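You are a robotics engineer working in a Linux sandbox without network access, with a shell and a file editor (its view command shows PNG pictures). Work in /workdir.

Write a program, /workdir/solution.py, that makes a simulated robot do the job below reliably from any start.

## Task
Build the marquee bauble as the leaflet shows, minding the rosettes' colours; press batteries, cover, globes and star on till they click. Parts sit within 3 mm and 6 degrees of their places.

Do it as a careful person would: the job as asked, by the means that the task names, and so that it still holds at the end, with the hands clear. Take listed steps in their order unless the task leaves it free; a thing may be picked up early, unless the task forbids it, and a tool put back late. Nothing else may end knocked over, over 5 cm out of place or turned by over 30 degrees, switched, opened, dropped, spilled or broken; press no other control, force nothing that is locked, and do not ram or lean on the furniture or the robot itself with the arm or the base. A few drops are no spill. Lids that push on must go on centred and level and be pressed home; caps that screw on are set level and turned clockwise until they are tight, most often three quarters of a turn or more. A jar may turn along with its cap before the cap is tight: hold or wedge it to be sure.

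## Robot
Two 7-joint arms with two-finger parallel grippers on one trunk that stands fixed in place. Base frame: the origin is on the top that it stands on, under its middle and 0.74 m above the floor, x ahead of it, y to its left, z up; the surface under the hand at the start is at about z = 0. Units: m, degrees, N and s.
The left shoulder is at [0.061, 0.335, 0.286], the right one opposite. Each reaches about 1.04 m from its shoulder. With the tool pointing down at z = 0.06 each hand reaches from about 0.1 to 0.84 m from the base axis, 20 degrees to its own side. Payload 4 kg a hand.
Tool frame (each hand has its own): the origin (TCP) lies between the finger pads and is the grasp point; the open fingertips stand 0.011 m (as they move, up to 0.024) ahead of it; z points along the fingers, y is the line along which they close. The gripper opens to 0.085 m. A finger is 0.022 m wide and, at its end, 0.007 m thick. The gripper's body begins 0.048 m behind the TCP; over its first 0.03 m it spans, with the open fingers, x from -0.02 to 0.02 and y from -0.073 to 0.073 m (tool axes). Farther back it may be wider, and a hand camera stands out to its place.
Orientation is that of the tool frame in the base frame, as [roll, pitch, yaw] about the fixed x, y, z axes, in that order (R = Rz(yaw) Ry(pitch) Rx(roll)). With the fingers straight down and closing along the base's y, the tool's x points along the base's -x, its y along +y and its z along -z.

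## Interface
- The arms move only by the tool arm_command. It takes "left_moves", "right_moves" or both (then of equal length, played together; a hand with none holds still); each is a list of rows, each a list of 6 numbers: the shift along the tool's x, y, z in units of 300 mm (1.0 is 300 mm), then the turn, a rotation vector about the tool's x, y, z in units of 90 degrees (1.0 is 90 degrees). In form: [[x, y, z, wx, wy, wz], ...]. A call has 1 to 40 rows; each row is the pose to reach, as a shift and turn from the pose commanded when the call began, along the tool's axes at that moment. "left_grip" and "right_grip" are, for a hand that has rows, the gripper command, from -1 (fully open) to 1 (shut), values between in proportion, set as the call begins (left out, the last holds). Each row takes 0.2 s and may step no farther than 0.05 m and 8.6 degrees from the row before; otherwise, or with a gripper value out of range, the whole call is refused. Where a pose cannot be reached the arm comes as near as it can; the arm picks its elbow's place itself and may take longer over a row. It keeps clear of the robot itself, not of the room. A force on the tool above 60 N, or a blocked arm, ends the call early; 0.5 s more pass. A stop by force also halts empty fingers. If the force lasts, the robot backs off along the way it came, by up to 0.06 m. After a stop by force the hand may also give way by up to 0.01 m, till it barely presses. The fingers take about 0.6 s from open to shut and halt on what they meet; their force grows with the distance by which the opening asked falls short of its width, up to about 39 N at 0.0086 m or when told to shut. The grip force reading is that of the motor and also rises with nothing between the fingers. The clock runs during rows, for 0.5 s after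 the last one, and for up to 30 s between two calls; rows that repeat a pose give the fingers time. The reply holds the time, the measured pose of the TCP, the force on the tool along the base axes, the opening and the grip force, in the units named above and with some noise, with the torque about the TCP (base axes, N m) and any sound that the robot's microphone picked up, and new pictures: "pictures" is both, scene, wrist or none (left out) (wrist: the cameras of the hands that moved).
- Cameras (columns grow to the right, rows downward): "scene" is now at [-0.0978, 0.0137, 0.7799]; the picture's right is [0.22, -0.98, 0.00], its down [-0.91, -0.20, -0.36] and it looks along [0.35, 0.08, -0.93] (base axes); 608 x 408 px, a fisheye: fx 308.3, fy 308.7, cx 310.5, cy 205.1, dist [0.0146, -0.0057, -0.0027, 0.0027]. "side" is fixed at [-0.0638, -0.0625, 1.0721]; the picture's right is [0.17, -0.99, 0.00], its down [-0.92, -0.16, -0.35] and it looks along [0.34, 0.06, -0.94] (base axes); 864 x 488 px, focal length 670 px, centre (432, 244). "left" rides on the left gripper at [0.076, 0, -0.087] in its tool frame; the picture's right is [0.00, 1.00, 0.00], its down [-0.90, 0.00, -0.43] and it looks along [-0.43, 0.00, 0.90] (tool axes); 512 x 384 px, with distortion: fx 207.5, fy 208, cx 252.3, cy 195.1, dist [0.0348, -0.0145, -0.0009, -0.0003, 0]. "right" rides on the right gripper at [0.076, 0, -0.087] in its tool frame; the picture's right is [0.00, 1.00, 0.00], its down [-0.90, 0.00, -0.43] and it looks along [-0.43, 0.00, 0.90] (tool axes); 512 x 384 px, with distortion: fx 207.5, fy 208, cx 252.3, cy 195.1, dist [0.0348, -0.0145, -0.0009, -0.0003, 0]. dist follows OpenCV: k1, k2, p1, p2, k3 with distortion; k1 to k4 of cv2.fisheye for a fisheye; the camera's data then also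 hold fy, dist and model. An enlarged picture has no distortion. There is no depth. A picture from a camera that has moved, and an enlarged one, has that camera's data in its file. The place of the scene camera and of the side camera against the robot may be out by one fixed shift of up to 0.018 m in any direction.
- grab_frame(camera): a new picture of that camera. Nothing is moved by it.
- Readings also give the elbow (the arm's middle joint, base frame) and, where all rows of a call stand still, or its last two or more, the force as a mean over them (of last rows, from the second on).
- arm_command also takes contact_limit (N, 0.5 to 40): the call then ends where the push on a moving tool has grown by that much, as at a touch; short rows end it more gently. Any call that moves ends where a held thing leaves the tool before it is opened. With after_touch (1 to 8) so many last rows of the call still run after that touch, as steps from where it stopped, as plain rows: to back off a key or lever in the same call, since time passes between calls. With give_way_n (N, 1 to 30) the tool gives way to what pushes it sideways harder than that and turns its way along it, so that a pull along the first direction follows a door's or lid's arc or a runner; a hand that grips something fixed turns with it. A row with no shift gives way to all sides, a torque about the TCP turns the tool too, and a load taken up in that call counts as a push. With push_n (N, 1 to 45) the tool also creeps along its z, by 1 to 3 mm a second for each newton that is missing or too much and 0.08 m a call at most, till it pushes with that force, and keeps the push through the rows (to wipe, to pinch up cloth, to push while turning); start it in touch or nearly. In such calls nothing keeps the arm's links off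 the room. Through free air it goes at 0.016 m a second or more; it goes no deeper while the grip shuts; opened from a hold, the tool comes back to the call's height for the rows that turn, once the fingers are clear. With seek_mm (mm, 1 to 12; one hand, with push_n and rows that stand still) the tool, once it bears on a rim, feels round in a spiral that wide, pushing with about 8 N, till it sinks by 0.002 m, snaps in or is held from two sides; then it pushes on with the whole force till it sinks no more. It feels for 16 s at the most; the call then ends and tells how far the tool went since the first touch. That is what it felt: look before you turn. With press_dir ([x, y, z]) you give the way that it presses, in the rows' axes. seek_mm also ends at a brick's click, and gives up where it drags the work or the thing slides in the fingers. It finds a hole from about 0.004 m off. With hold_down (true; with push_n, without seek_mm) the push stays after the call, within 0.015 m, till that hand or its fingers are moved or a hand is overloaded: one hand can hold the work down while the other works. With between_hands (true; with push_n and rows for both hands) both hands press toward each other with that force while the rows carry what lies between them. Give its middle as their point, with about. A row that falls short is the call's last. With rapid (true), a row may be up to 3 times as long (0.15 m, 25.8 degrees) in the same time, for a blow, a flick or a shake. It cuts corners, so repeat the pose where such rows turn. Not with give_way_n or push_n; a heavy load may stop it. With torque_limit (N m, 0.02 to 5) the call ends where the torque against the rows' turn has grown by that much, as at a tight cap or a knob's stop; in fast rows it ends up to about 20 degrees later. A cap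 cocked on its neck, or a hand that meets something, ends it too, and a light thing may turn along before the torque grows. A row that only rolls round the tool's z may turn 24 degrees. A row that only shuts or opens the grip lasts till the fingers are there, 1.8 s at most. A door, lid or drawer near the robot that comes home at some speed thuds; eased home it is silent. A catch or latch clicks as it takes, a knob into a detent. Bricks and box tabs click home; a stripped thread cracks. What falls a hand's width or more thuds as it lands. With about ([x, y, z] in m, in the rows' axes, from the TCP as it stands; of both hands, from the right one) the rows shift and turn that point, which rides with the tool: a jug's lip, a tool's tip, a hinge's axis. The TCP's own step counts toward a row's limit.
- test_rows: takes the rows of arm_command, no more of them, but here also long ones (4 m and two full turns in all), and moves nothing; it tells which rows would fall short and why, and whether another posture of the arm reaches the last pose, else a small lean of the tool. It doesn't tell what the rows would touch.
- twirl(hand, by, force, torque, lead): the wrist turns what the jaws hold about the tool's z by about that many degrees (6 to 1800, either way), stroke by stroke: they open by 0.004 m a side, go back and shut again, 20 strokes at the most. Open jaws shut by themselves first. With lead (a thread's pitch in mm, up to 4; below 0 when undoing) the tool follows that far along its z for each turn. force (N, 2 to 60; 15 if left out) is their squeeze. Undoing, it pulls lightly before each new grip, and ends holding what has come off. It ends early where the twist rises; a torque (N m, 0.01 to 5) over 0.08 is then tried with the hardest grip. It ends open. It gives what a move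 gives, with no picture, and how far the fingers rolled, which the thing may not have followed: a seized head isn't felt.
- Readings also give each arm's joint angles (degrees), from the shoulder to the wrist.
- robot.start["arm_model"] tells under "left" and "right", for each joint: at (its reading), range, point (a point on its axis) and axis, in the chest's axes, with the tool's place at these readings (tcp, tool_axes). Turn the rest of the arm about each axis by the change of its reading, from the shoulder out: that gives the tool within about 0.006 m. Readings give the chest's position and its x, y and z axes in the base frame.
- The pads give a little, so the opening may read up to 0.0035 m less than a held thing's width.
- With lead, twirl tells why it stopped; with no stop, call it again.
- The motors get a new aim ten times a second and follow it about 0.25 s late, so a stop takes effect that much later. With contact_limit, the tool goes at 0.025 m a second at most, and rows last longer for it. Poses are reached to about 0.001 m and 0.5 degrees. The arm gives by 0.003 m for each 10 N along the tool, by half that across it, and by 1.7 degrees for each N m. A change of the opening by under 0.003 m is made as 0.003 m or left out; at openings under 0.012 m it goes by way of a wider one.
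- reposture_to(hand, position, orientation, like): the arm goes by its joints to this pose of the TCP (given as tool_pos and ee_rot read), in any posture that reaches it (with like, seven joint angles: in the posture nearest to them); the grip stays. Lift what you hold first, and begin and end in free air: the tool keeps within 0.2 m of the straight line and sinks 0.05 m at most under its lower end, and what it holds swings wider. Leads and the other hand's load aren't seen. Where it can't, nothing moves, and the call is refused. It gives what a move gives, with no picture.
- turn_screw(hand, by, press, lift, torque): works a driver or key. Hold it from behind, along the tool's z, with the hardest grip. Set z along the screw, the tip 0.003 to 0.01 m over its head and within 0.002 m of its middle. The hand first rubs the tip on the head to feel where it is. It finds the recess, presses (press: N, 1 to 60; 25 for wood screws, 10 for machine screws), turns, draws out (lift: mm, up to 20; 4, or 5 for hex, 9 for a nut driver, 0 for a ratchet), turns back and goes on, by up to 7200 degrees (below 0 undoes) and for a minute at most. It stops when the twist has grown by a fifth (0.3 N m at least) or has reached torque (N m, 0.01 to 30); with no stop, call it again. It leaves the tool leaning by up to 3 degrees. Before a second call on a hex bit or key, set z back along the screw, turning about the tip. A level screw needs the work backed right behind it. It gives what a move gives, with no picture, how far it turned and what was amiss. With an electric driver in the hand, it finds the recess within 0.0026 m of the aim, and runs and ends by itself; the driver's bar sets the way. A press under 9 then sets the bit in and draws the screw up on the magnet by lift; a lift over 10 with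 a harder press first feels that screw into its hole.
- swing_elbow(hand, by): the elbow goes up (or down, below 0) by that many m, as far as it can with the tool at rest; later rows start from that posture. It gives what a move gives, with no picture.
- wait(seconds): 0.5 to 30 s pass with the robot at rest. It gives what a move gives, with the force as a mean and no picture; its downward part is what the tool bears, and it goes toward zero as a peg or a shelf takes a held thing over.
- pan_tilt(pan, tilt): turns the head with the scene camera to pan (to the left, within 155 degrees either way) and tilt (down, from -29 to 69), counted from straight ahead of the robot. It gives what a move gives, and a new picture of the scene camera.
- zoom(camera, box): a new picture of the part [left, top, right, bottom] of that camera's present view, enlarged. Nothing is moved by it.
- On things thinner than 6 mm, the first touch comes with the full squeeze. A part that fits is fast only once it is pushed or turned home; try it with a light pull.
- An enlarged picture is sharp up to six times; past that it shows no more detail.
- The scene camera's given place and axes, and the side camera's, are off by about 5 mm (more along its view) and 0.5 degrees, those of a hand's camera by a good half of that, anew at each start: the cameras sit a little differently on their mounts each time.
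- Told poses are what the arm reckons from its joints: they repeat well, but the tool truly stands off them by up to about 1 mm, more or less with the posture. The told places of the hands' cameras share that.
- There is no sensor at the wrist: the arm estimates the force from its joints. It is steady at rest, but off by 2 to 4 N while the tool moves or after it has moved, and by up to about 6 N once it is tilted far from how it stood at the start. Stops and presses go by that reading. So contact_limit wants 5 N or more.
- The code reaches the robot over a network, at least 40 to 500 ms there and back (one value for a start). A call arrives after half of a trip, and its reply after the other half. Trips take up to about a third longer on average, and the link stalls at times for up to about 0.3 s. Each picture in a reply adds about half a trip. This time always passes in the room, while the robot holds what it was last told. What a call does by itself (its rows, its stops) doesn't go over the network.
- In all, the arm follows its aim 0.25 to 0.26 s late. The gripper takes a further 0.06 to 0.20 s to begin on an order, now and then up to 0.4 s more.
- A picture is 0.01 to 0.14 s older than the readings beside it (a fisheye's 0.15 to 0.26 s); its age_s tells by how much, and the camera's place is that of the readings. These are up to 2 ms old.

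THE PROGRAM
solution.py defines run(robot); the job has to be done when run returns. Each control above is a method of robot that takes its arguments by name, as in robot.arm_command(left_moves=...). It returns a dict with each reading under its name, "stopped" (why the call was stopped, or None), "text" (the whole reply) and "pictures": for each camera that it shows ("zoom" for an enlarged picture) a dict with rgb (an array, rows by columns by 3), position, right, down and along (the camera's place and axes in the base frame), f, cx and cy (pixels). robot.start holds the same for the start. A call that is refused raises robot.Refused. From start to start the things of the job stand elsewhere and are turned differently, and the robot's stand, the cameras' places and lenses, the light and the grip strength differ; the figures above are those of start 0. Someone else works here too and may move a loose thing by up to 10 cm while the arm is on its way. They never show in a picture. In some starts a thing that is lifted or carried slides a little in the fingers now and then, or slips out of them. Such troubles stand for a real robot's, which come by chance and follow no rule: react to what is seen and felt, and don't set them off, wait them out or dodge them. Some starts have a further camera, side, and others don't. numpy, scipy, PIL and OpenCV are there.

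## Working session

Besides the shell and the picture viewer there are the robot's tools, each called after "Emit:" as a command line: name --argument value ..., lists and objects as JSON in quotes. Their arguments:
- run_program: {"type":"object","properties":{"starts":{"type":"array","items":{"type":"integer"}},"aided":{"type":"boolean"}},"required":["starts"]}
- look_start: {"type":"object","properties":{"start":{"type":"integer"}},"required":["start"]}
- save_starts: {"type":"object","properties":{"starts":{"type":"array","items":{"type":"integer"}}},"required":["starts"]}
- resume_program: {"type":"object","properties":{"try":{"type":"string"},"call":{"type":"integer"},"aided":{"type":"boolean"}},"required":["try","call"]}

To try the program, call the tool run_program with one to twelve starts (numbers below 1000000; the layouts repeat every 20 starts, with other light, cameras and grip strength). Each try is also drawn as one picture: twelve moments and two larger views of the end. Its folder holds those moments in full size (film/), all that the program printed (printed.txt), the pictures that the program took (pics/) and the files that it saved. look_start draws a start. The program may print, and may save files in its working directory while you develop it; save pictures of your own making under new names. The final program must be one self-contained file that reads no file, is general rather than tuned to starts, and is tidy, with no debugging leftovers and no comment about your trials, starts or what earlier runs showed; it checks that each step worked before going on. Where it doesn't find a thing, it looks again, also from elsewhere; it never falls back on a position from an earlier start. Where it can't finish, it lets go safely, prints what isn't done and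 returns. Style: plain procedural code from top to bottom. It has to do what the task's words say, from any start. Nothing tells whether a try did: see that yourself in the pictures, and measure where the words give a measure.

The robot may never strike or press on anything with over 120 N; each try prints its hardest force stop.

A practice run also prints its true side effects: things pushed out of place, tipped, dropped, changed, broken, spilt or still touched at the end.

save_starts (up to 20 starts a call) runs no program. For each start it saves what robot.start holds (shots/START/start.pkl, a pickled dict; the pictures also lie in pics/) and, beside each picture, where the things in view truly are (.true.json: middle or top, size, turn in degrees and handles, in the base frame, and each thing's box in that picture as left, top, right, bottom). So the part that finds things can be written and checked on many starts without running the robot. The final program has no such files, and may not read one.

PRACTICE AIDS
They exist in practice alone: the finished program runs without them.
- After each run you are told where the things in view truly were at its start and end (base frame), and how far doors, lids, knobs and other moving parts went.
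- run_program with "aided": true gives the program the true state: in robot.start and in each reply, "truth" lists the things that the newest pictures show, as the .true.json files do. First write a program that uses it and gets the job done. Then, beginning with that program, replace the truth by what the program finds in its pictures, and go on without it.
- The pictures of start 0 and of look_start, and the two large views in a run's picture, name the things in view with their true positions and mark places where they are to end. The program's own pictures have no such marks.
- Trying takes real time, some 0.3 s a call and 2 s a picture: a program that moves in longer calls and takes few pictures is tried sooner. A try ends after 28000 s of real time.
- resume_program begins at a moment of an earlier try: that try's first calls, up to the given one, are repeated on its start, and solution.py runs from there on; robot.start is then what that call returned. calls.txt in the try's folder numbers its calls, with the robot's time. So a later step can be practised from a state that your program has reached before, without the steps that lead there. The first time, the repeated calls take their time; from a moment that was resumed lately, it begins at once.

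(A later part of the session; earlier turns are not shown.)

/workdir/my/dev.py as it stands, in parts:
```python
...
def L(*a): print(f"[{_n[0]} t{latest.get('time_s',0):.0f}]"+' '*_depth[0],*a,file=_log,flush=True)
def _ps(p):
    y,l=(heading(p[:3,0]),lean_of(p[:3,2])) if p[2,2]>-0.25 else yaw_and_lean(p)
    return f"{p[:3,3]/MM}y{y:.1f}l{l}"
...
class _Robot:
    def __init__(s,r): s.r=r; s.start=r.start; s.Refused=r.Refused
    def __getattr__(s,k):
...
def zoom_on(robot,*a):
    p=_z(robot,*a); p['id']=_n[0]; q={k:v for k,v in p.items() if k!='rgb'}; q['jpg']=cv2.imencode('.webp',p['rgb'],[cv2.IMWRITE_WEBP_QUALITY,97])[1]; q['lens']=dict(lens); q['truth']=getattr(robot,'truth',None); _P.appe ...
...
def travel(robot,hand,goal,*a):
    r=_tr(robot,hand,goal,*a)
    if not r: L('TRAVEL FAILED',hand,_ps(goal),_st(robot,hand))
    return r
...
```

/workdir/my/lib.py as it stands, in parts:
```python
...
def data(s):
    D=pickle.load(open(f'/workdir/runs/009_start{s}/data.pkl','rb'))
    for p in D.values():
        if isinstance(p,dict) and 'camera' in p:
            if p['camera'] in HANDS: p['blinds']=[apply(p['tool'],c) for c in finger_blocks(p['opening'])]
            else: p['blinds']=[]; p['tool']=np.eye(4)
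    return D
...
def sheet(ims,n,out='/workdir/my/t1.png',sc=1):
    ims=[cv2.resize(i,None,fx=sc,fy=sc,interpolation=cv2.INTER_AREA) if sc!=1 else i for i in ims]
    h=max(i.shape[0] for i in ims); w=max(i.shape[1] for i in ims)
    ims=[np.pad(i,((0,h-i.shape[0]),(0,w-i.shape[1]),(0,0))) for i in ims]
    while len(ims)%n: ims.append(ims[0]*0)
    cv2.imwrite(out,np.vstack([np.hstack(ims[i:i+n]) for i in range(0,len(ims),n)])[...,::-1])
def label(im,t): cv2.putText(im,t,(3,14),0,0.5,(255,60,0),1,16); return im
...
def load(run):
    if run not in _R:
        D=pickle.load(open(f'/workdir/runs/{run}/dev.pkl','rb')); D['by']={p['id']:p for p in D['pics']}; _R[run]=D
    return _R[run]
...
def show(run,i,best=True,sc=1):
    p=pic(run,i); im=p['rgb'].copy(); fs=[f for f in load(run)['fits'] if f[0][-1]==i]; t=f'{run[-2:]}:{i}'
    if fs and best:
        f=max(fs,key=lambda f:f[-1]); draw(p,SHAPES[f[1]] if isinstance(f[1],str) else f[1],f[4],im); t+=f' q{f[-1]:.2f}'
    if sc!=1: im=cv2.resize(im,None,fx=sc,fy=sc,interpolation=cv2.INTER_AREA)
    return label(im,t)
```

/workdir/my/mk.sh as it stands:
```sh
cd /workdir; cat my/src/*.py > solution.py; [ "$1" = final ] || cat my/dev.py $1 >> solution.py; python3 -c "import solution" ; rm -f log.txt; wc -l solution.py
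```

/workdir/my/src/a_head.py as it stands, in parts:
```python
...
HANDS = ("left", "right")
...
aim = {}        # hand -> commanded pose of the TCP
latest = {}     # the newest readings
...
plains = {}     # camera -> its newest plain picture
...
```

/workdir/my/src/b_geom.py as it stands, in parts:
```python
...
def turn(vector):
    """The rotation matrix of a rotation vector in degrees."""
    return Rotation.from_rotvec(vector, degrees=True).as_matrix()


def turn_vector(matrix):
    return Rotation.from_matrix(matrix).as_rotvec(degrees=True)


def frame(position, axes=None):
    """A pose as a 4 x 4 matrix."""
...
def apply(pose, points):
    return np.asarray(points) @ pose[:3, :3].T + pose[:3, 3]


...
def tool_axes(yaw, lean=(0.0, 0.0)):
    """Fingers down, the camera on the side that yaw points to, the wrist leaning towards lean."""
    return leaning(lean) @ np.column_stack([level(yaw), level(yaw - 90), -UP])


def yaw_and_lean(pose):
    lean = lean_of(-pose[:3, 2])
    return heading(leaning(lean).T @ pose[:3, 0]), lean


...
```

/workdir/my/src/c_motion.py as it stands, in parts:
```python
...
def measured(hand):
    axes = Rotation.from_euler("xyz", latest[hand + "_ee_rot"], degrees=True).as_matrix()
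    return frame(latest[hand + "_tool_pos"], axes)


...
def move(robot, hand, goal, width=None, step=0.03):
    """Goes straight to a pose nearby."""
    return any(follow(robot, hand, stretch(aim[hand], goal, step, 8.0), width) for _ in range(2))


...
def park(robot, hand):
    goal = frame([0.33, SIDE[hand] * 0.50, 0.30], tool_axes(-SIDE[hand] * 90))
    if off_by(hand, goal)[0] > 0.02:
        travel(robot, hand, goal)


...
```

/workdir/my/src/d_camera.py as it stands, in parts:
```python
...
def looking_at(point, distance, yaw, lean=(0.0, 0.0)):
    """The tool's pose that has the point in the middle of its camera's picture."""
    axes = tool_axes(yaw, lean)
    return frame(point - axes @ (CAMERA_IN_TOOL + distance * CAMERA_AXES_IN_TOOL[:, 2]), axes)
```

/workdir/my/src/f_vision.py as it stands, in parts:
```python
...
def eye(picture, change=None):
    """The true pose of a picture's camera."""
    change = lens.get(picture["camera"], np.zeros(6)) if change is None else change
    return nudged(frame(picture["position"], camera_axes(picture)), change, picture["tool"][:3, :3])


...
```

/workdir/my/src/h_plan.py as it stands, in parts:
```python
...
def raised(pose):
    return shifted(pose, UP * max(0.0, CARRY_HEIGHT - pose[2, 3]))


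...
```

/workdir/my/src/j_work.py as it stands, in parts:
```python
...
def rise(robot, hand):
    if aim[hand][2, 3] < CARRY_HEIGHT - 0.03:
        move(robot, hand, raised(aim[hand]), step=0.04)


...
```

Emit:
run_program --starts '[2]'

```text
start 2: the program ran to its end; ended at 73 s after 28 calls; force stops 0; side effects: none; picture: runs/011_start2/film.png
truly, at the start (base frame, m): plaid insert middle [0.407, 0.211, 0.023], turned -90.0 degrees; paper rosette middle [0.477, -0.29, 0.016], turned -90.0 degrees; paper rosette middle [0.402, -0.365, 0.016], turned -90.0 degrees; paper rosette middle [0.477, -0.44, 0.016], turned -90.0 degrees; paper rosette middle [0.402, -0.44, 0.016], turned -90.0 degrees; paper rosette middle [0.477, -0.365, 0.016], turned -90.0 degrees; paper rosette middle [0.402, -0.29, 0.016], turned -90.0 degrees; light globe middle [0.252, -0.274, 0.019], turned -174.0 degrees; light globe middle [0.275, -0.399, 0.019], turned 3.0 degrees; light globe middle [0.415, -0.509, 0.019], turned 22.0 degrees; light globe middle [0.24, -0.327, 0.019], turned 68.0 degrees; light globe middle [0.31, -0.532, 0.012], turned -97.0 degrees; light globe middle [0.249, -0.471, 0.019], turned 142.0 degrees; glitter star middle [0.147, 0.132, 0.007], turned 96.0 degrees; battery middle [0.273, 0.22, 0.013], turned -90.0 degrees; battery middle [0.273, 0.13, 0.013], turned -90.0 degrees
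truly, at the end (base frame, m): plaid insert middle [0.407, 0.211, 0.023], turned -90.0 degrees; paper rosette middle [0.477, -0.29, 0.016], turned -90.0 degrees; paper rosette middle [0.402, -0.365, 0.016], turned -90.0 degrees; paper rosette middle [0.477, -0.44, 0.016], turned -90.0 degrees; paper rosette middle [0.402, -0.44, 0.016], turned -90.0 degrees; paper rosette middle [0.477, -0.365, 0.016], turned -90.0 degrees; paper rosette middle [0.402, -0.29, 0.016], turned -90.0 degrees; light globe middle [0.252, -0.274, 0.019], turned -174.0 degrees; light globe middle [0.275, -0.399, 0.019], turned 3.0 degrees; light globe middle [0.415, -0.509, 0.019], turned 22.0 degrees; light globe middle [0.24, -0.327, 0.019], turned 68.0 degrees; light globe middle [0.31, -0.532, 0.012], turned -97.0 degrees; light globe middle [0.249, -0.471, 0.019], turned 142.0 degrees; glitter star middle [0.147, 0.132, 0.007], turned 96.0 degrees; battery middle [0.273, 0.22, 0.013], turned -90.0 degrees; battery middle [0.273, 0.13, 0.013], turned -90.0 degrees
t, hand, poses[:count], width, **options)["stopped"]:
       ~~~~^^^^^^^^^^^^^^^^^^^^^^^^^^^^^^^^^^^^^^^^^^^^^^
  File "solution.py", line 189, in play
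    reply = robot.arm_command(**{hand + "_moves": as_rows(start, poses)}, **options)
  File "solution.py", line 1282, in g
    _n[0]+=1; r=getattr(s.r,k)(**a)
                ~~~~~~~~~~~~~~^^^^^
           ~~~~~~~~~~~~^^
Refused: row 11 steps farther than a row can; nothing moved

t=72 calls=28 pics=0 cpu=1
```

```bash
cd /workdir; cut -c1-190 runs/011_start2/log.txt
```

```text
[1 t4] park left [329.5 500.  300. ]y-90.0l[-0.   0.2] [ 11.6   2.1  46.5 106.4  -1.9  72.2 125.5] [ 81.1 333.  706. ]
[3 t9] park right [ 330.2 -499.7  299.4]y89.8l[-0.1 -0.2] [ -86.    53.3 -116.1  103.9   47.1  101.2   58.7] [  69.  -663.8  542. ]
[4 t11] go True left [269.2 219.5 139.7]y-90.1l[0.  0.1] [ 45.    6.8  19.3 137.5  -3.9  36.   67.5] [101.  297.2 703.1]
[5 t14] go True left [ 489.6 -110.6  139.8]y-90.0l[-0. -0.] [ 51.4  49.8  13.   61.  -10.5  70.4  50.7] [264.8  81.9 556. ]
[7 t18] go True left [ 489.9 -110.9  139.3]y90.0l[-0.1 -0.1] [  70.7   61.2   65.7   62.2  -53.2   84.5 -106.7] [190.8 -18.1 484.1]
[9 t22] go True left [269.3 130.  140.5]y-90.0l[ 0.2 -0.1] [ -5.   25.7 -63.1 127.   32.6  45.7  10.2] [235.9 354.1 667.1]
[10 t25] go True left [ 469.6 -110.6  139.4]y0.1l[ 0. -0.] [ 35.   50.5 -26.4  64.1  21.5  69.8 -60.4] [328. 149. 555.]
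[11 t28] go True left [409.5 210.3 139.9]y-165.0l[-0.  0.] [-29.1  63.  -94.1 113.6  63.6  82.9  81.1] [379.  522.1 482. ]
[12 t31] go True left [ 349.6 -110.2  140.2]y-164.9l[ 0.1 -0.2] [ 22.4  64.7 -80.6  82.   63.5  85.2  63.8] [412.9 196.1 470.9]
[13 t33] go True left [ 279.6 -220.3  140.5]y-119.9l[-11.9 -20.9] [ 63.4  69.5 -54.4  38.4  60.5 108.   27.4] [242.9 -16.8 438.1]
[14 t36] go True left [469.4 -20.1 141.1]y-71.0l[-17.   53.2] [-27.7  78.  -82.2 124.  124.3  29.3 -50.7] [417.9 531.2 380.1]
[15 t38] go True left [479.1 -30.7 140.2]y-59.9l[-0.1  0.1] [ 13.2  54.7 -58.2  76.4  46.3  73.6 -12.8] [393.  259.9 533.9]
[16 t40] go True left [ 348.9 -170.6  140.1]y-30.1l[ 0.1 -0.1] [ 38.6  52.8 -46.3  70.   37.2  71.9 -54.1] [325.  128.  543.9]
[17 t45] go False left [146.1 188.3 141.5]y-143.7l[ 0.2 -0.4] [-23.8  18.8 -96.2 144.9  28.9  41.3  48.4] [172.9 394.  686.1]
[18 t48] still left [146.1 188.3 141.5]y-143.7l[ 0.2 -0.3] [-23.8  18.8 -96.2 144.9  28.9  41.3  48.3] [174.1 393.9 686. ]
[19 t50] still left [146.1 188.3 141.5]y-143.7l[ 0.2 -0.3] [-23.8  18.8 -96.2 144.9  28.9  41.3  48.3] [174.1 393.9 686. ]
[20 t53] park left [330.  500.3 299.4]y-90.2l[0.  0.3] [ -87.2   51.4 -114.2  103.7   46.    99.3   61.2] [ 62.  656.1 552.9]
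[21 t56] elbow left [330.2 500.  299.1]y-90.2l[0.  0.2] [-93.7  11.  -70.7 103.7  10.7  73.  110.4] [ 46.  404.1 700. ]
[21 t56] time_s: 56.1
left_tool_pos: [0.3302, 0.5, 0.2991]
left_ee_rot: [-180.0, -0.2, -90.2]
left_ft_force: [-1.1, 0.8, -0.1]
left_ft_torque: [-0.22, -0.16, -0.01]
left_opening: 0.0851
left_grasp_force: 0.1
l
[22 t59] still left [330.2 500.  299. ]y-90.2l[0.  0.2] [-93.8  11.1 -70.8 103.7  10.7  73.  110.3] [ 45.2 403.9 700. ]
[23 t62] go True right [ 399.7 -290.4  140.2]y-46.1l[-0.1  0. ] [ -2.4  19.  -11.1 119.7   5.5  41.6 -58.3] [ 195.8 -340.9  684. ]
[24 t64] go True right [400.4 -84.5 139.9]y-15.0l[-0.  -0.1] [ 21.9  28.2 -19.2 105.5  12.   48.2 -62. ] [ 245.  -261.9  658. ]
[25 t67] go True right [ 249.3 -480.   140.3]y-42.9l[ 15.  -14.2] [-44.2  21.9  -5.2 119.9   0.4  58.9  -4.2] [ 168. -443.  676.]
[26 t70] go True right [ 350.4 -259.5  140.3]y71.9l[-18.3 -55.9] [-84.4  65.6 -67.4 137.5   0.9  20.5 100.6] [  88.1 -710.   465. ]
[27 t72] go True right [ 350.4 -249.8  140.1]y100.2l[-0.2  0.3] [-21.8  20.7 -46.7 125.7  23.   42.1  59.7] [ 191.  -389.9  681. ]
[28 t72] Traceback (most recent call last):
  File "solution.py", line 1315, in run
    try: _run(_Robot(robot))
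         ~~~~^^^^^^^^^^^^^^^
  File "solution.py", line 1328, in _run
    ok=follow(robot,h,route(h,g),rapid=True); rep(h,f'go {ok}')
  File "solution.py", line 217, in follow
    if play(robot, hand, poses[:count], width, **options)["stopped"]:
       ~~~~^^^^^^^^^^^^^^^^^^^^^^^^^^^^^^^^^^^^^^^^^^^^^^
  File "solution.py", line 189, in play
    reply = robot.arm_command(**{hand + "_moves": as_rows(start, poses)}, **options)
  File "solution.py", line 1282, in g
    _n[0]+=1; r=getattr(s.r,k)(**a)
                ~~~~~~~~~~~~~~^^^^^
           ~~~~~~~~~~~~^^
Refused: row 11 steps farther than a row can; nothing moved
```

```bash
cd /workdir/my && cat > t_k2.py <<'E'
from lib import *
import time
D=load('011_start2'); M=D['model']
print(M['left'])
def chain(m,q):
    T=frame([0,0,.286]); pts=[];axs=[]
    Rs=turn(np.array(m['axis'])*(q-np.array(m['at']))[:,None])
    for p,a,R in zip(np.array(m['point']),np.array(m['axis']),Rs):
        pts.append(apply(T,p)); axs.append(T[:3,:3]@a); T=T@frame(p-R@p,R)
    return T@frame(m['tcp'],np.array(m['tool_axes']).T),np.array(pts),np.array(axs)
def sim(m,q,poses,wr=1,lam=1e-4,it=3):
    for P in poses:
        for _ in range(it):
            T,pts,axs=chain(m,q); J=np.hstack([np.cross(axs,T[:3,3]-pts),axs*wr]).T
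            e=np.r_[(P-T)[:3,3],np.radians(turn_vector(P[:3,:3]@T[:3,:3].T))*wr]
            q=q+np.degrees(J.T@np.linalg.solve(J@J.T+lam*np.eye(6),e))
    return q
prev=None
for n,k,a,r in D['calls']:
    if prev is not None and k=='arm_command':
        h='left' if 'left_moves' in a else 'right'; latest.update(prev); T0=measured(h)
        poses=[T0@frame(np.array(x[:3])*.3,turn(np.array(x[3:])*90)) for x in a[h+'_moves']]
        t=time.time(); q=sim(M[h],np.array(prev[h+'_joint angles']),poses,it=1); t=time.time()-t
        print(n,h,len(poses),(q-r[h+'_joint angles']).round(),round(t,3))
    prev=r
E
python3 t_k2.py
```

```text
{'at': [51.95, 38.41, 10.9, 60.45, -6.83, 81.71, 137.61], 'range': [[-175.0, 175.0], [-126.0, 126.0], [-175.0, 175.0], [2.0, 145.0], [-175.0, 175.0], [-117.0, 117.0], [-175.0, 175.0]], 'point': [[0.06, 0.33, -0.1283], [0.0642, 0.3333, 0.0], [0.1498, 0.2343, 0.1649], [0.226, 0.1268, 0.329], [0.3741, -0.0168, 0.2982], [0.4514, -0.0876, 0.2829], [0.4512, -0.0877, 0.1154]], 'axis': [[0.0, 0.0, -1.0], [0.7874, 0.6164, 0.0], [0.383, -0.4892, 0.7836], [0.6819, 0.722, 0.1175], [0.731, -0.667, -0.1442], [0.674, 0.7387, -0.0002], [-0.0001, -0.0001, -1.0]], 'slides': [False, False, False, False, False, False, False], 'tcp': [0.4512, -0.0878, -0.0266], 'tool_axes': [[-1.0, -0.0003, 0.0001], [-0.0003, 1.0, -0.0001], [-0.0001, -0.0001, -1.0]]}
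2 right 11 [ 46. -22.  76.   1. -32. -10.  34.] 0.006
3 right 8 [-0. -0.  0. -0.  0.  0.  0.] 0.002
4 left 8 [-5. -0. -6. -0.  1.  0. -1.] 0.002
5 left 9 [ 1. -0.  2.  0. -1. -0.  1.] 0.002
6 left 11 [-2. -2. -7. -0.  5. -3. -2.] 0.002
7 left 2 [-2. -3. -7. -0.  6. -3. -3.] 0.0
8 left 11 [ 73.  -8.  93.   2. -47.  -4.  51.] 0.002
9 left 2 [ 1. -1.  2.  0. -1. -1.  1.] 0.0
10 left 8 [-0.  0. -0. -0. -0.  0.  0.] 0.002
11 left 12 [  1. -17.  19.   0. -13. -19.  14.] 0.002
12 left 8 [-0. -0.  0.  0. -0. -1.  0.] 0.002
13 left 6 [-0.  1. -3. -0.  3.  1. -0.] 0.001
14 left 10 [  3. -12.  13.   0.  25. -12. -31.] 0.002
15 left 6 [-1.  2. -5. -0.  4.  2. -2.] 0.001
16 left 5 [-1.  1. -4.  0.  3.  1. -2.] 0.001
17 left 10 [  9.  19. -12.   2.  15.  14. -27.] 0.002
18 left 10 [ 0. -0.  0.  0. -0. -0.  0.] 0.002
19 left 10 [ 0.  0.  0.  0. -0. -0.  0.] 0.002
20 left 9 [-1. -1.  1.  0. -1. -1.  1.] 0.002
22 left 10 [ 0. -0.  0.  0. -0. -0.  0.] 0.002
23 right 11 [-30.   9. -41.  -1.  25.   6. -26.] 0.002
24 right 6 [-1.  0. -1.  0.  1.  0. -1.] 0.001
25 right 10 [-1.  0. -1.  0.  0. -0. -1.] 0.002
26 right 13 [  4.  -7.   9.  -0. -26.   3.  28.] 0.002
27 right 7 [ 3. -1.  5.  0. -3. -1.  3.] 0.001
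```

```bash
cd /workdir/my && cat t_cal4.py | head -30; echo ------; cat t_find3.py; python3 - <<'E'
from lib import *
D=data(2); print({k:(type(v).__name__) for k,v in D.items()}.keys())
print(D['truth'][:3] if 'truth' in D else '')
print(load('010_start2')['by'][369]['truth'])
E
```

```text
from lib import *
import geo
fl=lambda r,z:[x for c in POSTS for x in (("light",cylinder(r,z-.05,z,c)),(None,cylinder(6.5,z,z+15.5,c)))]
out={}; items=[]; dz=[]
for s in S:
    D=data(s); ty=np.mean([t['centre'][1] for t in D['truth'] if t['name']=='paper rosette'])+0.2508
    for h in HANDS:
        lens.clear()
        pics=[D[f'cal_{h}{i}'] for i in range(3)]
        pose,q=fit(pics,fl(10.3,17),frame([.353,ty,0]),(9,9,.01,.05,.05,3,3,3,4,.4,.4,.4),spans=(7,5,3,1.5,.8,.8))
        out[s,h]=(lens[h],pose); R=[]
        for key in (('cover','bat0') if h=='left' else ('ros0','ros1')):
            p=D[key]; uv=geo.ridge_pts(p); P=on_plane(p,eye(p),uv,.006)[:,:2]/MM; P=P[(P[:,0]>255)&(P[:,0]<528)]; c=P.mean(0)
            ph=np.angle(np.exp(2j*np.pi*(P-c)/25).mean(0))*25/2/np.pi
            def r(x):
                Q=(P-c)@np.array([[1+x[2],x[3]],[-x[3],1+x[2]]])-x[:2]; d=wrap(Q,25); return d[np.arange(len(d)),np.abs(d).argmin(1)]
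            x=least_squares(r,np.r_[ph,0,0],loss='cauchy',f_scale=.3,x_scale=[1,1,.01,.01]).x
            R.append(-x[2]*(eye(p)[2,3]-.006)/MM)
        dz.append(R)
        print(s,h[0],(pose[:3,3]-[.353,ty,0])/MM,round(heading(pose[:,0]),2),lens[h],round(q,2),'mat higher by',np.array(R))
print(np.median(dz[::2],0),np.median(dz[1::2],0))
pickle.dump(out,open('cal.pkl','wb'))
for s in S[:6]:
    D=data(s); lens['right']=out[s,'right'][0]; A=[]
    for key in ['ros0','ros1','ros2']+[f'globe{i}' for i in range(6)]:
        p=D[key]
        if abs(p['tool'][2,2])<.9999: continue
        uv=geo.ridge_pts(p); P=on_plane(p,eye(p),uv,.006)[:,:2]/MM; c=np.array(p['truth']['centre'][:2])/MM
        P=P[np.linalg.norm(P-c,axis=1)<40]
        z=np.exp(2j*np.pi*(P-c)/25.3).mean(0)
------
from lib import *
import time
cal=pickle.load(open('cal.pkl','rb'))
tn={'battery':'battery','insert':'plaid insert','globe':'light globe','star':'glitter star'}
for s in S[int(sys.argv[1])::2]:
    D=data(s); tray=cal[s,'right'][1]; lens.clear(); site.clear(); p=D['tile1']
    ps=sightings(p,'tray',np.array([.35,0,0]),.3,2)[0][2]
    lens['scene']=np.r_[(tray-ps)[:3,3]/MM,0,0,0]; site['mat']=site['tray']=tray; txt=''
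    for name in ('globe','star','insert','battery','gold rosette'):
        T=[np.array(x['centre']) for x in D['truth'] if x['name']==tn.get(name,'paper rosette')]; R=[]
        for i,y in enumerate((.36,0,-.36)): R+=sightings(D[f'tile{i}'],name,np.array([.35,y,RESTS[name][0]*MM]),.3,12 if name=='globe' else 3)
        R.sort(key=lambda r:-r[0]); K=[]
        for r in R:
            if all(np.linalg.norm((r[2]-k[2])[:2,3])>.025 for k in K): K.append(r)
        txt+=' '+name[:4]+':'+' '.join(('%d' if min(np.linalg.norm(k[2][:2,3]-c[:2]) for c in T)<.025 else '(%d)')%(100*k[0]) for k in K[:{'globe':9,'battery':4,'gold rosette':3}.get(name,2)])
    print(s,txt)
    for h in HANDS: lens[h]=cal[s,h][0]
    txt=''
    for k in [f'globe{i}' for i in range(6)]+['star','insert','bat0','cover','ros2']:
        p=D[k]; name={'bat0':'battery','ros2':'gold rosette'}.get(k,k.rstrip('012345')); c=np.r_[p['truth']['centre'][:2],RESTS[name][0]*MM]
        R=sightings(p,name,c+[.008,.005,0],.04 if k!='cover' else .08,2)
        txt+=f' {k[:2]}:'+(('%d/%d'%(100*R[0][0],100*R[0][1])) if R else 'NONE')
        if R and name=='globe': txt+='(%+d,%+.0f)'%(np.linalg.norm(lean_of(R[0][2][:3,2]))-p['truth']['tilt'],(apply(R[0][2],[0,0,-.003])-p['truth']['centre'])[2]/MM)
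    print('  ',txt)
dict_keys(['plain', 'truth', 'tile0', 'tile1', 'tile2', 'leaf', 'cal_left0', 'cal_left1', 'cal_left2', 'box', 'cover', 'insert', 'bat0', 'bat1', 'star', 'cal_right0', 'cal_right1', 'cal_right2', 'ros0', 'ros1', 'ros2', 'globe0', 'globe1', 'globe2', 'globe3', 'globe4', 'globe5'])
[{'name': 'plaid insert', 'centre': [0.407, 0.211, 0.023], 'size': [0.182, 0.182, 0.021], 'yaw': -90.0, 'tilt': 5, 'foot_top_z': [0.005, 0.042]}, {'name': 'paper rosette', 'centre': [0.477, -0.29, 0.016], 'size': [0.04, 0.04, 0.005], 'yaw': -90.0, 'tilt': 0, 'foot_top_z': [0.013, 0.018]}, {'name': 'paper rosette', 'centre': [0.402, -0.365, 0.016], 'size': [0.04, 0.04, 0.005], 'yaw': -90.0, 'tilt': 0, 'foot_top_z': [0.013, 0.018]}]
[{'name': 'plaid insert', 'centre': [0.352, -0.114, 0.029], 'size': [0.182, 0.182, 0.021], 'yaw': -90.0, 'tilt': 0, 'foot_top_z': [0.018, 0.039]}, {'name': 'paper rosette', 'centre': [0.477, -0.29, 0.016], 'size': [0.04, 0.04, 0.005], 'yaw': -90.0, 'tilt': 0, 'foot_top_z': [0.013, 0.018]}, {'name': 'paper rosette', 'centre': [0.402, -0.365, 0.016], 'size': [0.04, 0.04, 0.005], 'yaw': -90.0, 'tilt': 0, 'foot_top_z': [0.013, 0.018]}, {'name': 'paper rosette', 'centre': [0.477, -0.44, 0.016], 'size': [0.04, 0.04, 0.005], 'yaw': -90.0, 'tilt': 0, 'foot_top_z': [0.013, 0.018]}, {'name': 'paper rosette', 'centre': [0.402, -0.44, 0.016], 'size': [0.04, 0.04, 0.005], 'yaw': -90.0, 'tilt': 0, 'foot_top_z': [0.013, 0.018]}, {'name': 'paper rosette', 'centre': [0.477, -0.365, 0.016], 'size': [0.04, 0.04, 0.005], 'yaw': -90.0, 'tilt': 0, 'foot_top_z': [0.013, 0.018]}, {'name': 'paper rosette', 'centre': [0.406, -0.085, 0.048], 'size': [0.04, 0.04, 0.005], 'yaw': -59.0, 'tilt': 2, 'foot_top_z': [0.044, 0.051]}, {'name': 'light globe', 'centre': [0.252, -0.27, 0.018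], 'size': [0.027, 0.027, 0.033], 'yaw': 124.0, 'tilt': 80, 'foot_top_z': [-0.002, 0.038]}, {'name': 'light globe', 'centre': [0.275, -0.404, 0.018], 'size': [0.027, 0.027, 0.033], 'yaw': -59.0, 'tilt': 80, 'foot_top_z': [-0.002, 0.038]}, {'name': 'light globe', 'centre': [0.429, -0.529, 0.012], 'size': [0.027, 0.027, 0.033], 'yaw': -68.0, 'tilt': 80, 'foot_top_z': [-0.008, 0.032]}, {'name': 'light globe', 'centre': [0.213, -0.307, 0.012], 'size': [0.027, 0.027, 0.033], 'yaw': 167.0, 'tilt': 80, 'foot_top_z': [-0.008, 0.032]}, {'name': 'light globe', 'centre': [0.31, -0.532, 0.012], 'size': [0.027, 0.027, 0.033], 'yaw': -97.0, 'tilt': 80, 'foot_top_z': [-0.008, 0.032]}, {'name': 'light globe', 'centre': [0.246, -0.475, 0.018], 'size': [0.027, 0.027, 0.033], 'yaw': -157.0, 'tilt': 80, 'foot_top_z': [-0.002, 0.038]}, {'name': 'glitter star', 'centre': [0.147, 0.132, 0.007], 'size': [0.046, 0.043, 0.014], 'yaw': 96.0, 'tilt': 0, 'foot_top_z': [0.0, 0.014]}, {'name': 'battery', 'centre': [0.493, -0.116, 0.023], 'size': [0.049, 0.014, 0.015], 'yaw': 90.0, 'tilt': 15, 'foot_top_z': [0.014, 0.032]}, {'name': 'battery', 'centre': [0.468, -0.116, 0.023], 'size': [0.049, 0.014, 0.015], 'yaw': 90.0, 'tilt': 3, 'foot_top_z': [0.016, 0.031]}]
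```

```bash
cd /workdir/my && python3 - <<'E'
from lib import *
ims=[]
for s in (0,5):
  D=data(s)
  for k in ('bat0','bat1','star','insert'):
    p=D[k]; ims.append(label(cv2.resize(p['rgb'],None,fx=.55,fy=.55,interpolation=cv2.INTER_AREA),f"{k} {yaw_and_lean(p['tool'])[0]:.0f}"))
sheet(ims,4)
E
grep -l "battery" ../runs/00[2-7]*/printed.txt; ls ../runs/00[3-7]*/pics | head -50 | tr '\n' ' '
```

```text
../runs/003_start0/pics: 000_left.json 000_left.png 000_right.json 000_right.png 000_scene.json 000_scene.png 000_side.json 000_side.png 002_right.json 002_right.png 003_zoom.json 003_zoom.png 004_zoom.json 004_zoom.png 005_zoom.json 005_zoom.png 006_zoom.json 006_zoom.png 008_zoom.json 008_zoom.png 009_zoom.json 009_zoom.png 010_zoom.json 010_zoom.png 011_zoom.json 011_zoom.png 012_zoom.json 012_zoom.png 014_zoom.json 014_zoom.png 015_zoom.json 015_zoom.png 016_zoom.json 016_zoom.png 019_zoom.json 019_zoom.png 020_zoom.json 020_zoom.png 022_zoom.json 022_zoom.png 023_zoom.json 023_zoom.png 025_zoom.json 025_zoom.png 027_zoom.json 027_zoom.png 028_zoom.json 028_zoom.png 029_zoom.json 
```

View /workdir/my/t1.png

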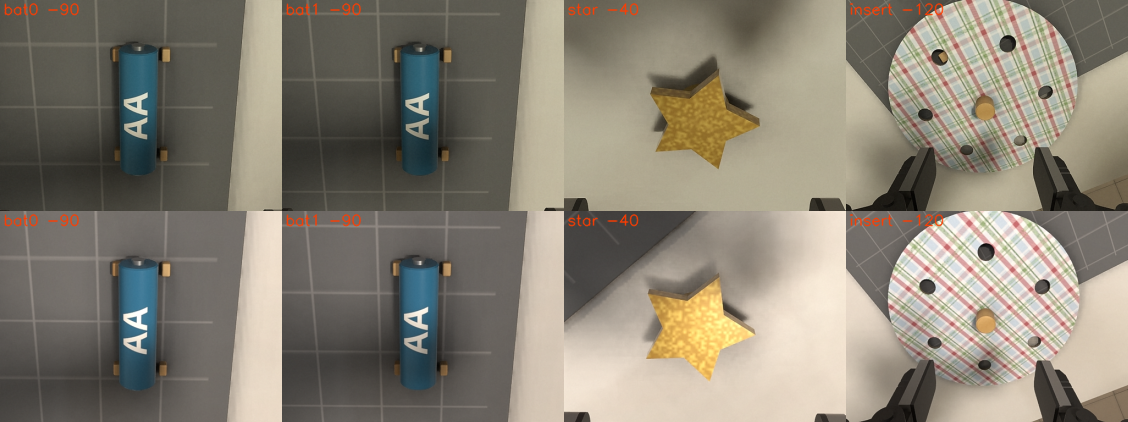

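```bash
cd /workdir/my && cat > x_look.py <<'E'
def _run(robot):
    latest.update(robot.start); plains.update(robot.start["pictures"])
    for hand in HANDS: aim[hand] = measured(hand)
    for h in HANDS: park(robot,h)
    b=np.array([.273,.22,.013])
    travel(robot,'left',frame([.30,.22,.125],tool_axes(90))); move(robot,'left',frame([.273,.22,.06],tool_axes(90))); zoom_on(robot,'left',b,.035)
    rise(robot,'left'); park(robot,'left')
    s=np.array([.147,.132,.01])
    g=looking_at(s,.2,10,np.array([40.,7])); L(_ps(g)); travel(robot,'right',raised(g)); zoom_on(robot,'right',s,.035)
    s=np.array([.30,-.33,.01])
    g=looking_at(s,.22,0,np.array([35.,0])); L(_ps(g)); travel(robot,'right',raised(g)); zoom_on(robot,'right',s,.06)
E
sh mk.sh my/x_look.py
```

```text
1329 solution.py
```

Emit:
run_program --starts '[2]'

```text
start 2: the program crashed; ended at 30 s after 14 calls; force stops 0; side effects: none; picture: runs/012_start2/film.png
truly, at the start (base frame, m): plaid insert middle [0.407, 0.211, 0.023], turned -90.0 degrees; paper rosette middle [0.477, -0.29, 0.016], turned -90.0 degrees; paper rosette middle [0.402, -0.365, 0.016], turned -90.0 degrees; paper rosette middle [0.477, -0.44, 0.016], turned -90.0 degrees; paper rosette middle [0.402, -0.44, 0.016], turned -90.0 degrees; paper rosette middle [0.477, -0.365, 0.016], turned -90.0 degrees; paper rosette middle [0.402, -0.29, 0.016], turned -90.0 degrees; light globe middle [0.252, -0.274, 0.019], turned -174.0 degrees; light globe middle [0.275, -0.399, 0.019], turned 3.0 degrees; light globe middle [0.415, -0.509, 0.019], turned 22.0 degrees; light globe middle [0.24, -0.327, 0.019], turned 68.0 degrees; light globe middle [0.31, -0.532, 0.012], turned -97.0 degrees; light globe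 middle [0.249, -0.471, 0.019], turned 142.0 degrees; glitter star middle [0.147, 0.132, 0.007], turned 96.0 degrees; battery middle [0.273, 0.22, 0.013], turned -90.0 degrees; battery middle [0.273, 0.13, 0.013], turned -90.0 degrees
truly, at the end (base frame, m): plaid insert middle [0.407, 0.211, 0.023], turned -90.0 degrees; paper rosette middle [0.477, -0.29, 0.016], turned -90.0 degrees; paper rosette middle [0.402, -0.365, 0.016], turned -90.0 degrees; paper rosette middle [0.477, -0.44, 0.016], turned -90.0 degrees; paper rosette middle [0.402, -0.44, 0.016], turned -90.0 degrees; paper rosette middle [0.477, -0.365, 0.016], turned -90.0 degrees; paper rosette middle [0.402, -0.29, 0.016], turned -90.0 degrees; light globe middle [0.252, -0.274, 0.019], turned -174.0 degrees; light globe middle [0.275, -0.399, 0.019], turned 3.0 degrees; light globe middle [0.415, -0.509, 0.019], turned 22.0 degrees; light globe middle [0.24, -0.327, 0.019], turned 68.0 degrees; light globe middle [0.31, -0.532, 0.012], turned -97.0 degrees; light globe middle [0.249, -0.471, 0.019], turned 142.0 degrees; glitter star middle [0.147, 0.132, 0.007], turned 96.0 degrees; battery middle [0.273, 0.22, 0.013], turned -90.0 degrees; battery middle [0.273, 0.13, 0.013], turned -90.0 degrees
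t=30 calls=14 pics=3 cpu=1
Traceback (most recent call last):
  File "solution.py", line 1318, in run
    _pk.dump(dict(pics=_P,fits=_F,calls=_J,model=robot.start.get('arm_model'),site=site,placed=placed),open('dev.pkl','wb'))
    ~~~~~~~~^^^^^^^^^^^^^^^^^^^^^^^^^^^^^^^^^^^^^^^^^^^^^^^^^^^^^^^^^^^^^^^^^^^^^^^^^^^^^^^^^^^^^^^^^^^^^^^^^^^^^^^^^^^^^^^^
AttributeError: Can't get local object '_Robot.__getattr__.<locals>.g'
```

```bash
cd /workdir/my; cut -c1-190 ../runs/012_start2/log.txt; python3 - <<'E'
from lib import *
D=load('012_start2'); sheet([show('012_start2',p['id'],sc=.8) for p in D['pics']],3)
E
```

```text
[10 t22] [214.8 143.9  74.9]y10.0l[40.  7.]
[12 t26] [ 379.6 -330.    91.2]y0.0l[35. -0.]Traceback (most recent call last):
  File "<stdin>", line 2, in <module>
  File "/workdir/my/lib.py", line 55, in load
    D=pickle.load(open(f'/workdir/runs/{run}/dev.pkl','rb')); D['by']={p['id']:p for p in D['pics']}; _R[run]=D
EOFError: Ran out of input
```

View /workdir/my/t1.png

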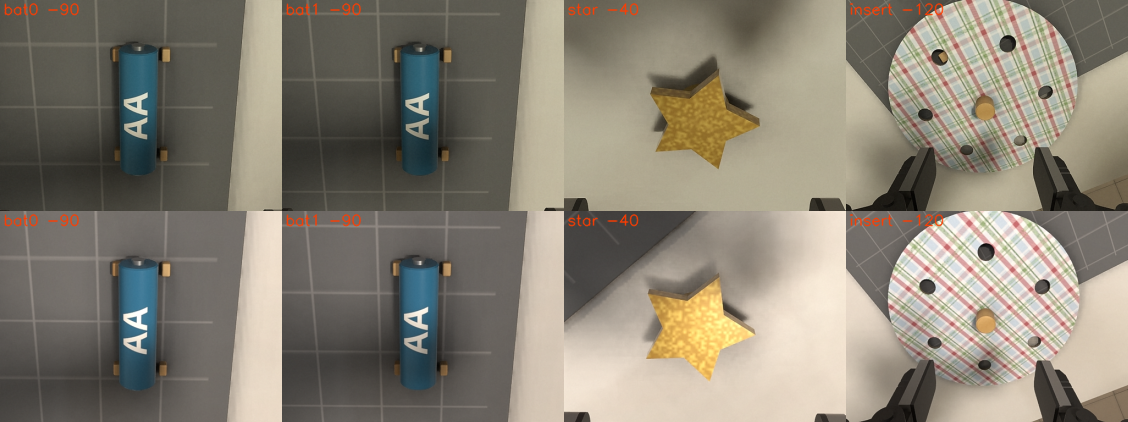

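```bash
cd /workdir/my; sed -i 's/s.r=r; s.start=r.start;/s.r=r; s.truth=None; s.start=r.start;/' dev.py; python3 - <<'E'
from lib import *
sheet([cv2.imread(f)[...,::-1] for f in sorted(glob.glob('../runs/012_start2/pics/*zoom.png'))],3,sc=.8)
E
```

```text
(no output)
```

View /workdir/my/t1.png

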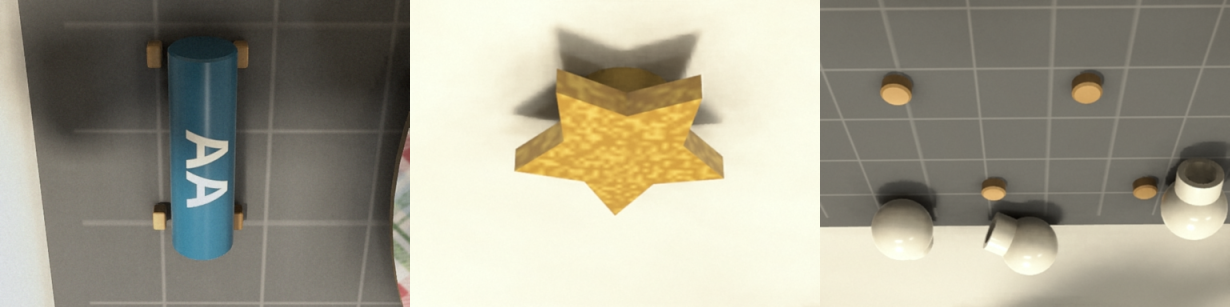

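```bash
cd /workdir/my; python3 - <<'E'
from lib import *
D=load('010_start2'); last=None
for p in D['pics']:
    t=[x for x in p['truth'] or [] if x['name']=='plaid insert']
    if t and (t[0]['centre'],t[0]['yaw'])!=last: last=(t[0]['centre'],t[0]['yaw']); print(p['id'],last,t[0]['tilt'])
E
cut -c1-150 ../runs/010_start2/log.txt | awk -F'[][ ]' '$2>490 && $2<570' | grep "sight_seat\|feel\|set_in .*\[\|home_in" | tail -18
```

```text
5 ([0.407, 0.211, 0.023], -90.0) 5
326 ([0.351, -0.114, 0.052], -90.0) 1
339 ([0.352, -0.114, 0.029], -90.0) 0
508 ([0.349, -0.115, 0.029], -90.0) 0
658 ([0.35, -0.115, 0.029], -90.0) 0
932 ([0.346, -0.114, 0.029], -90.0) 0
[494 t582]   sight_seat  -> [ 352.2 -113.8    2.2]y-0.3l[-0.1 -0. ] q1.00 pic[494] 
[501 t590]   home_in  -> True err [ 0.6  0.7 -0.4] 0.5 
[502 t592]   feel  -> False at [ 301.2 -143.8   44.7]y104.1l[-1.3  1.2] F[-0.6 -1.1  1.3] o39.9 q7 15 
[517 t608]   home_in  -> True err [ 0.9 -0.4  0.3] 0.1 
[518 t610]   feel  -> False at [ 477.6 -364.7   34.8]y61.5l[ 0.2 -3.3] F[-0.5 -0.6  2.5] o53.9 q7 39 
[521 t614]  set_in green rosette [-52.   30.   23.5]y0.0l[0. 0.]
[524 t616]   sight_seat  -> [ 349.2 -114.7    2.2]y-0.3l[-0.1 -0. ] q1.00 pic[524] 
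[531 t624]   home_in  -> True err [ 0.8 -0.5 -0.1] 0.3 
[532 t626]   feel  -> False at [298.4 -85.2  44.7]y120.2l[ 0.7 -2. ] F[-1.3 -1.6  0.8] o39.9 q7 29 
[547 t642]   home_in  -> True err [ 0.2 -0.3  0.1] 0.1 
[548 t643]   feel  -> False at [ 401.2 -439.4   33.7]y46.3l[-0.2  1.3] F[ 1.  -1.   2.2] o53.9 q7 30 
[551 t648]  set_in red rosette [ 0.  60.  23.5]y0.0l[0. 0.]
[554 t650]   sight_seat  -> [ 349.5 -114.9    2.2]y-0.3l[-0.1 -0. ] q1.00 pic[554] 
[561 t658]   home_in  -> True err [-0.   0.3  0.3] 0.2 
[562 t660]   feel  -> False at [350.1 -55.5  45.1]y104.6l[-0.3  2.8] F[-0.1 -1.   2.1] o38.8 q7 21 
```

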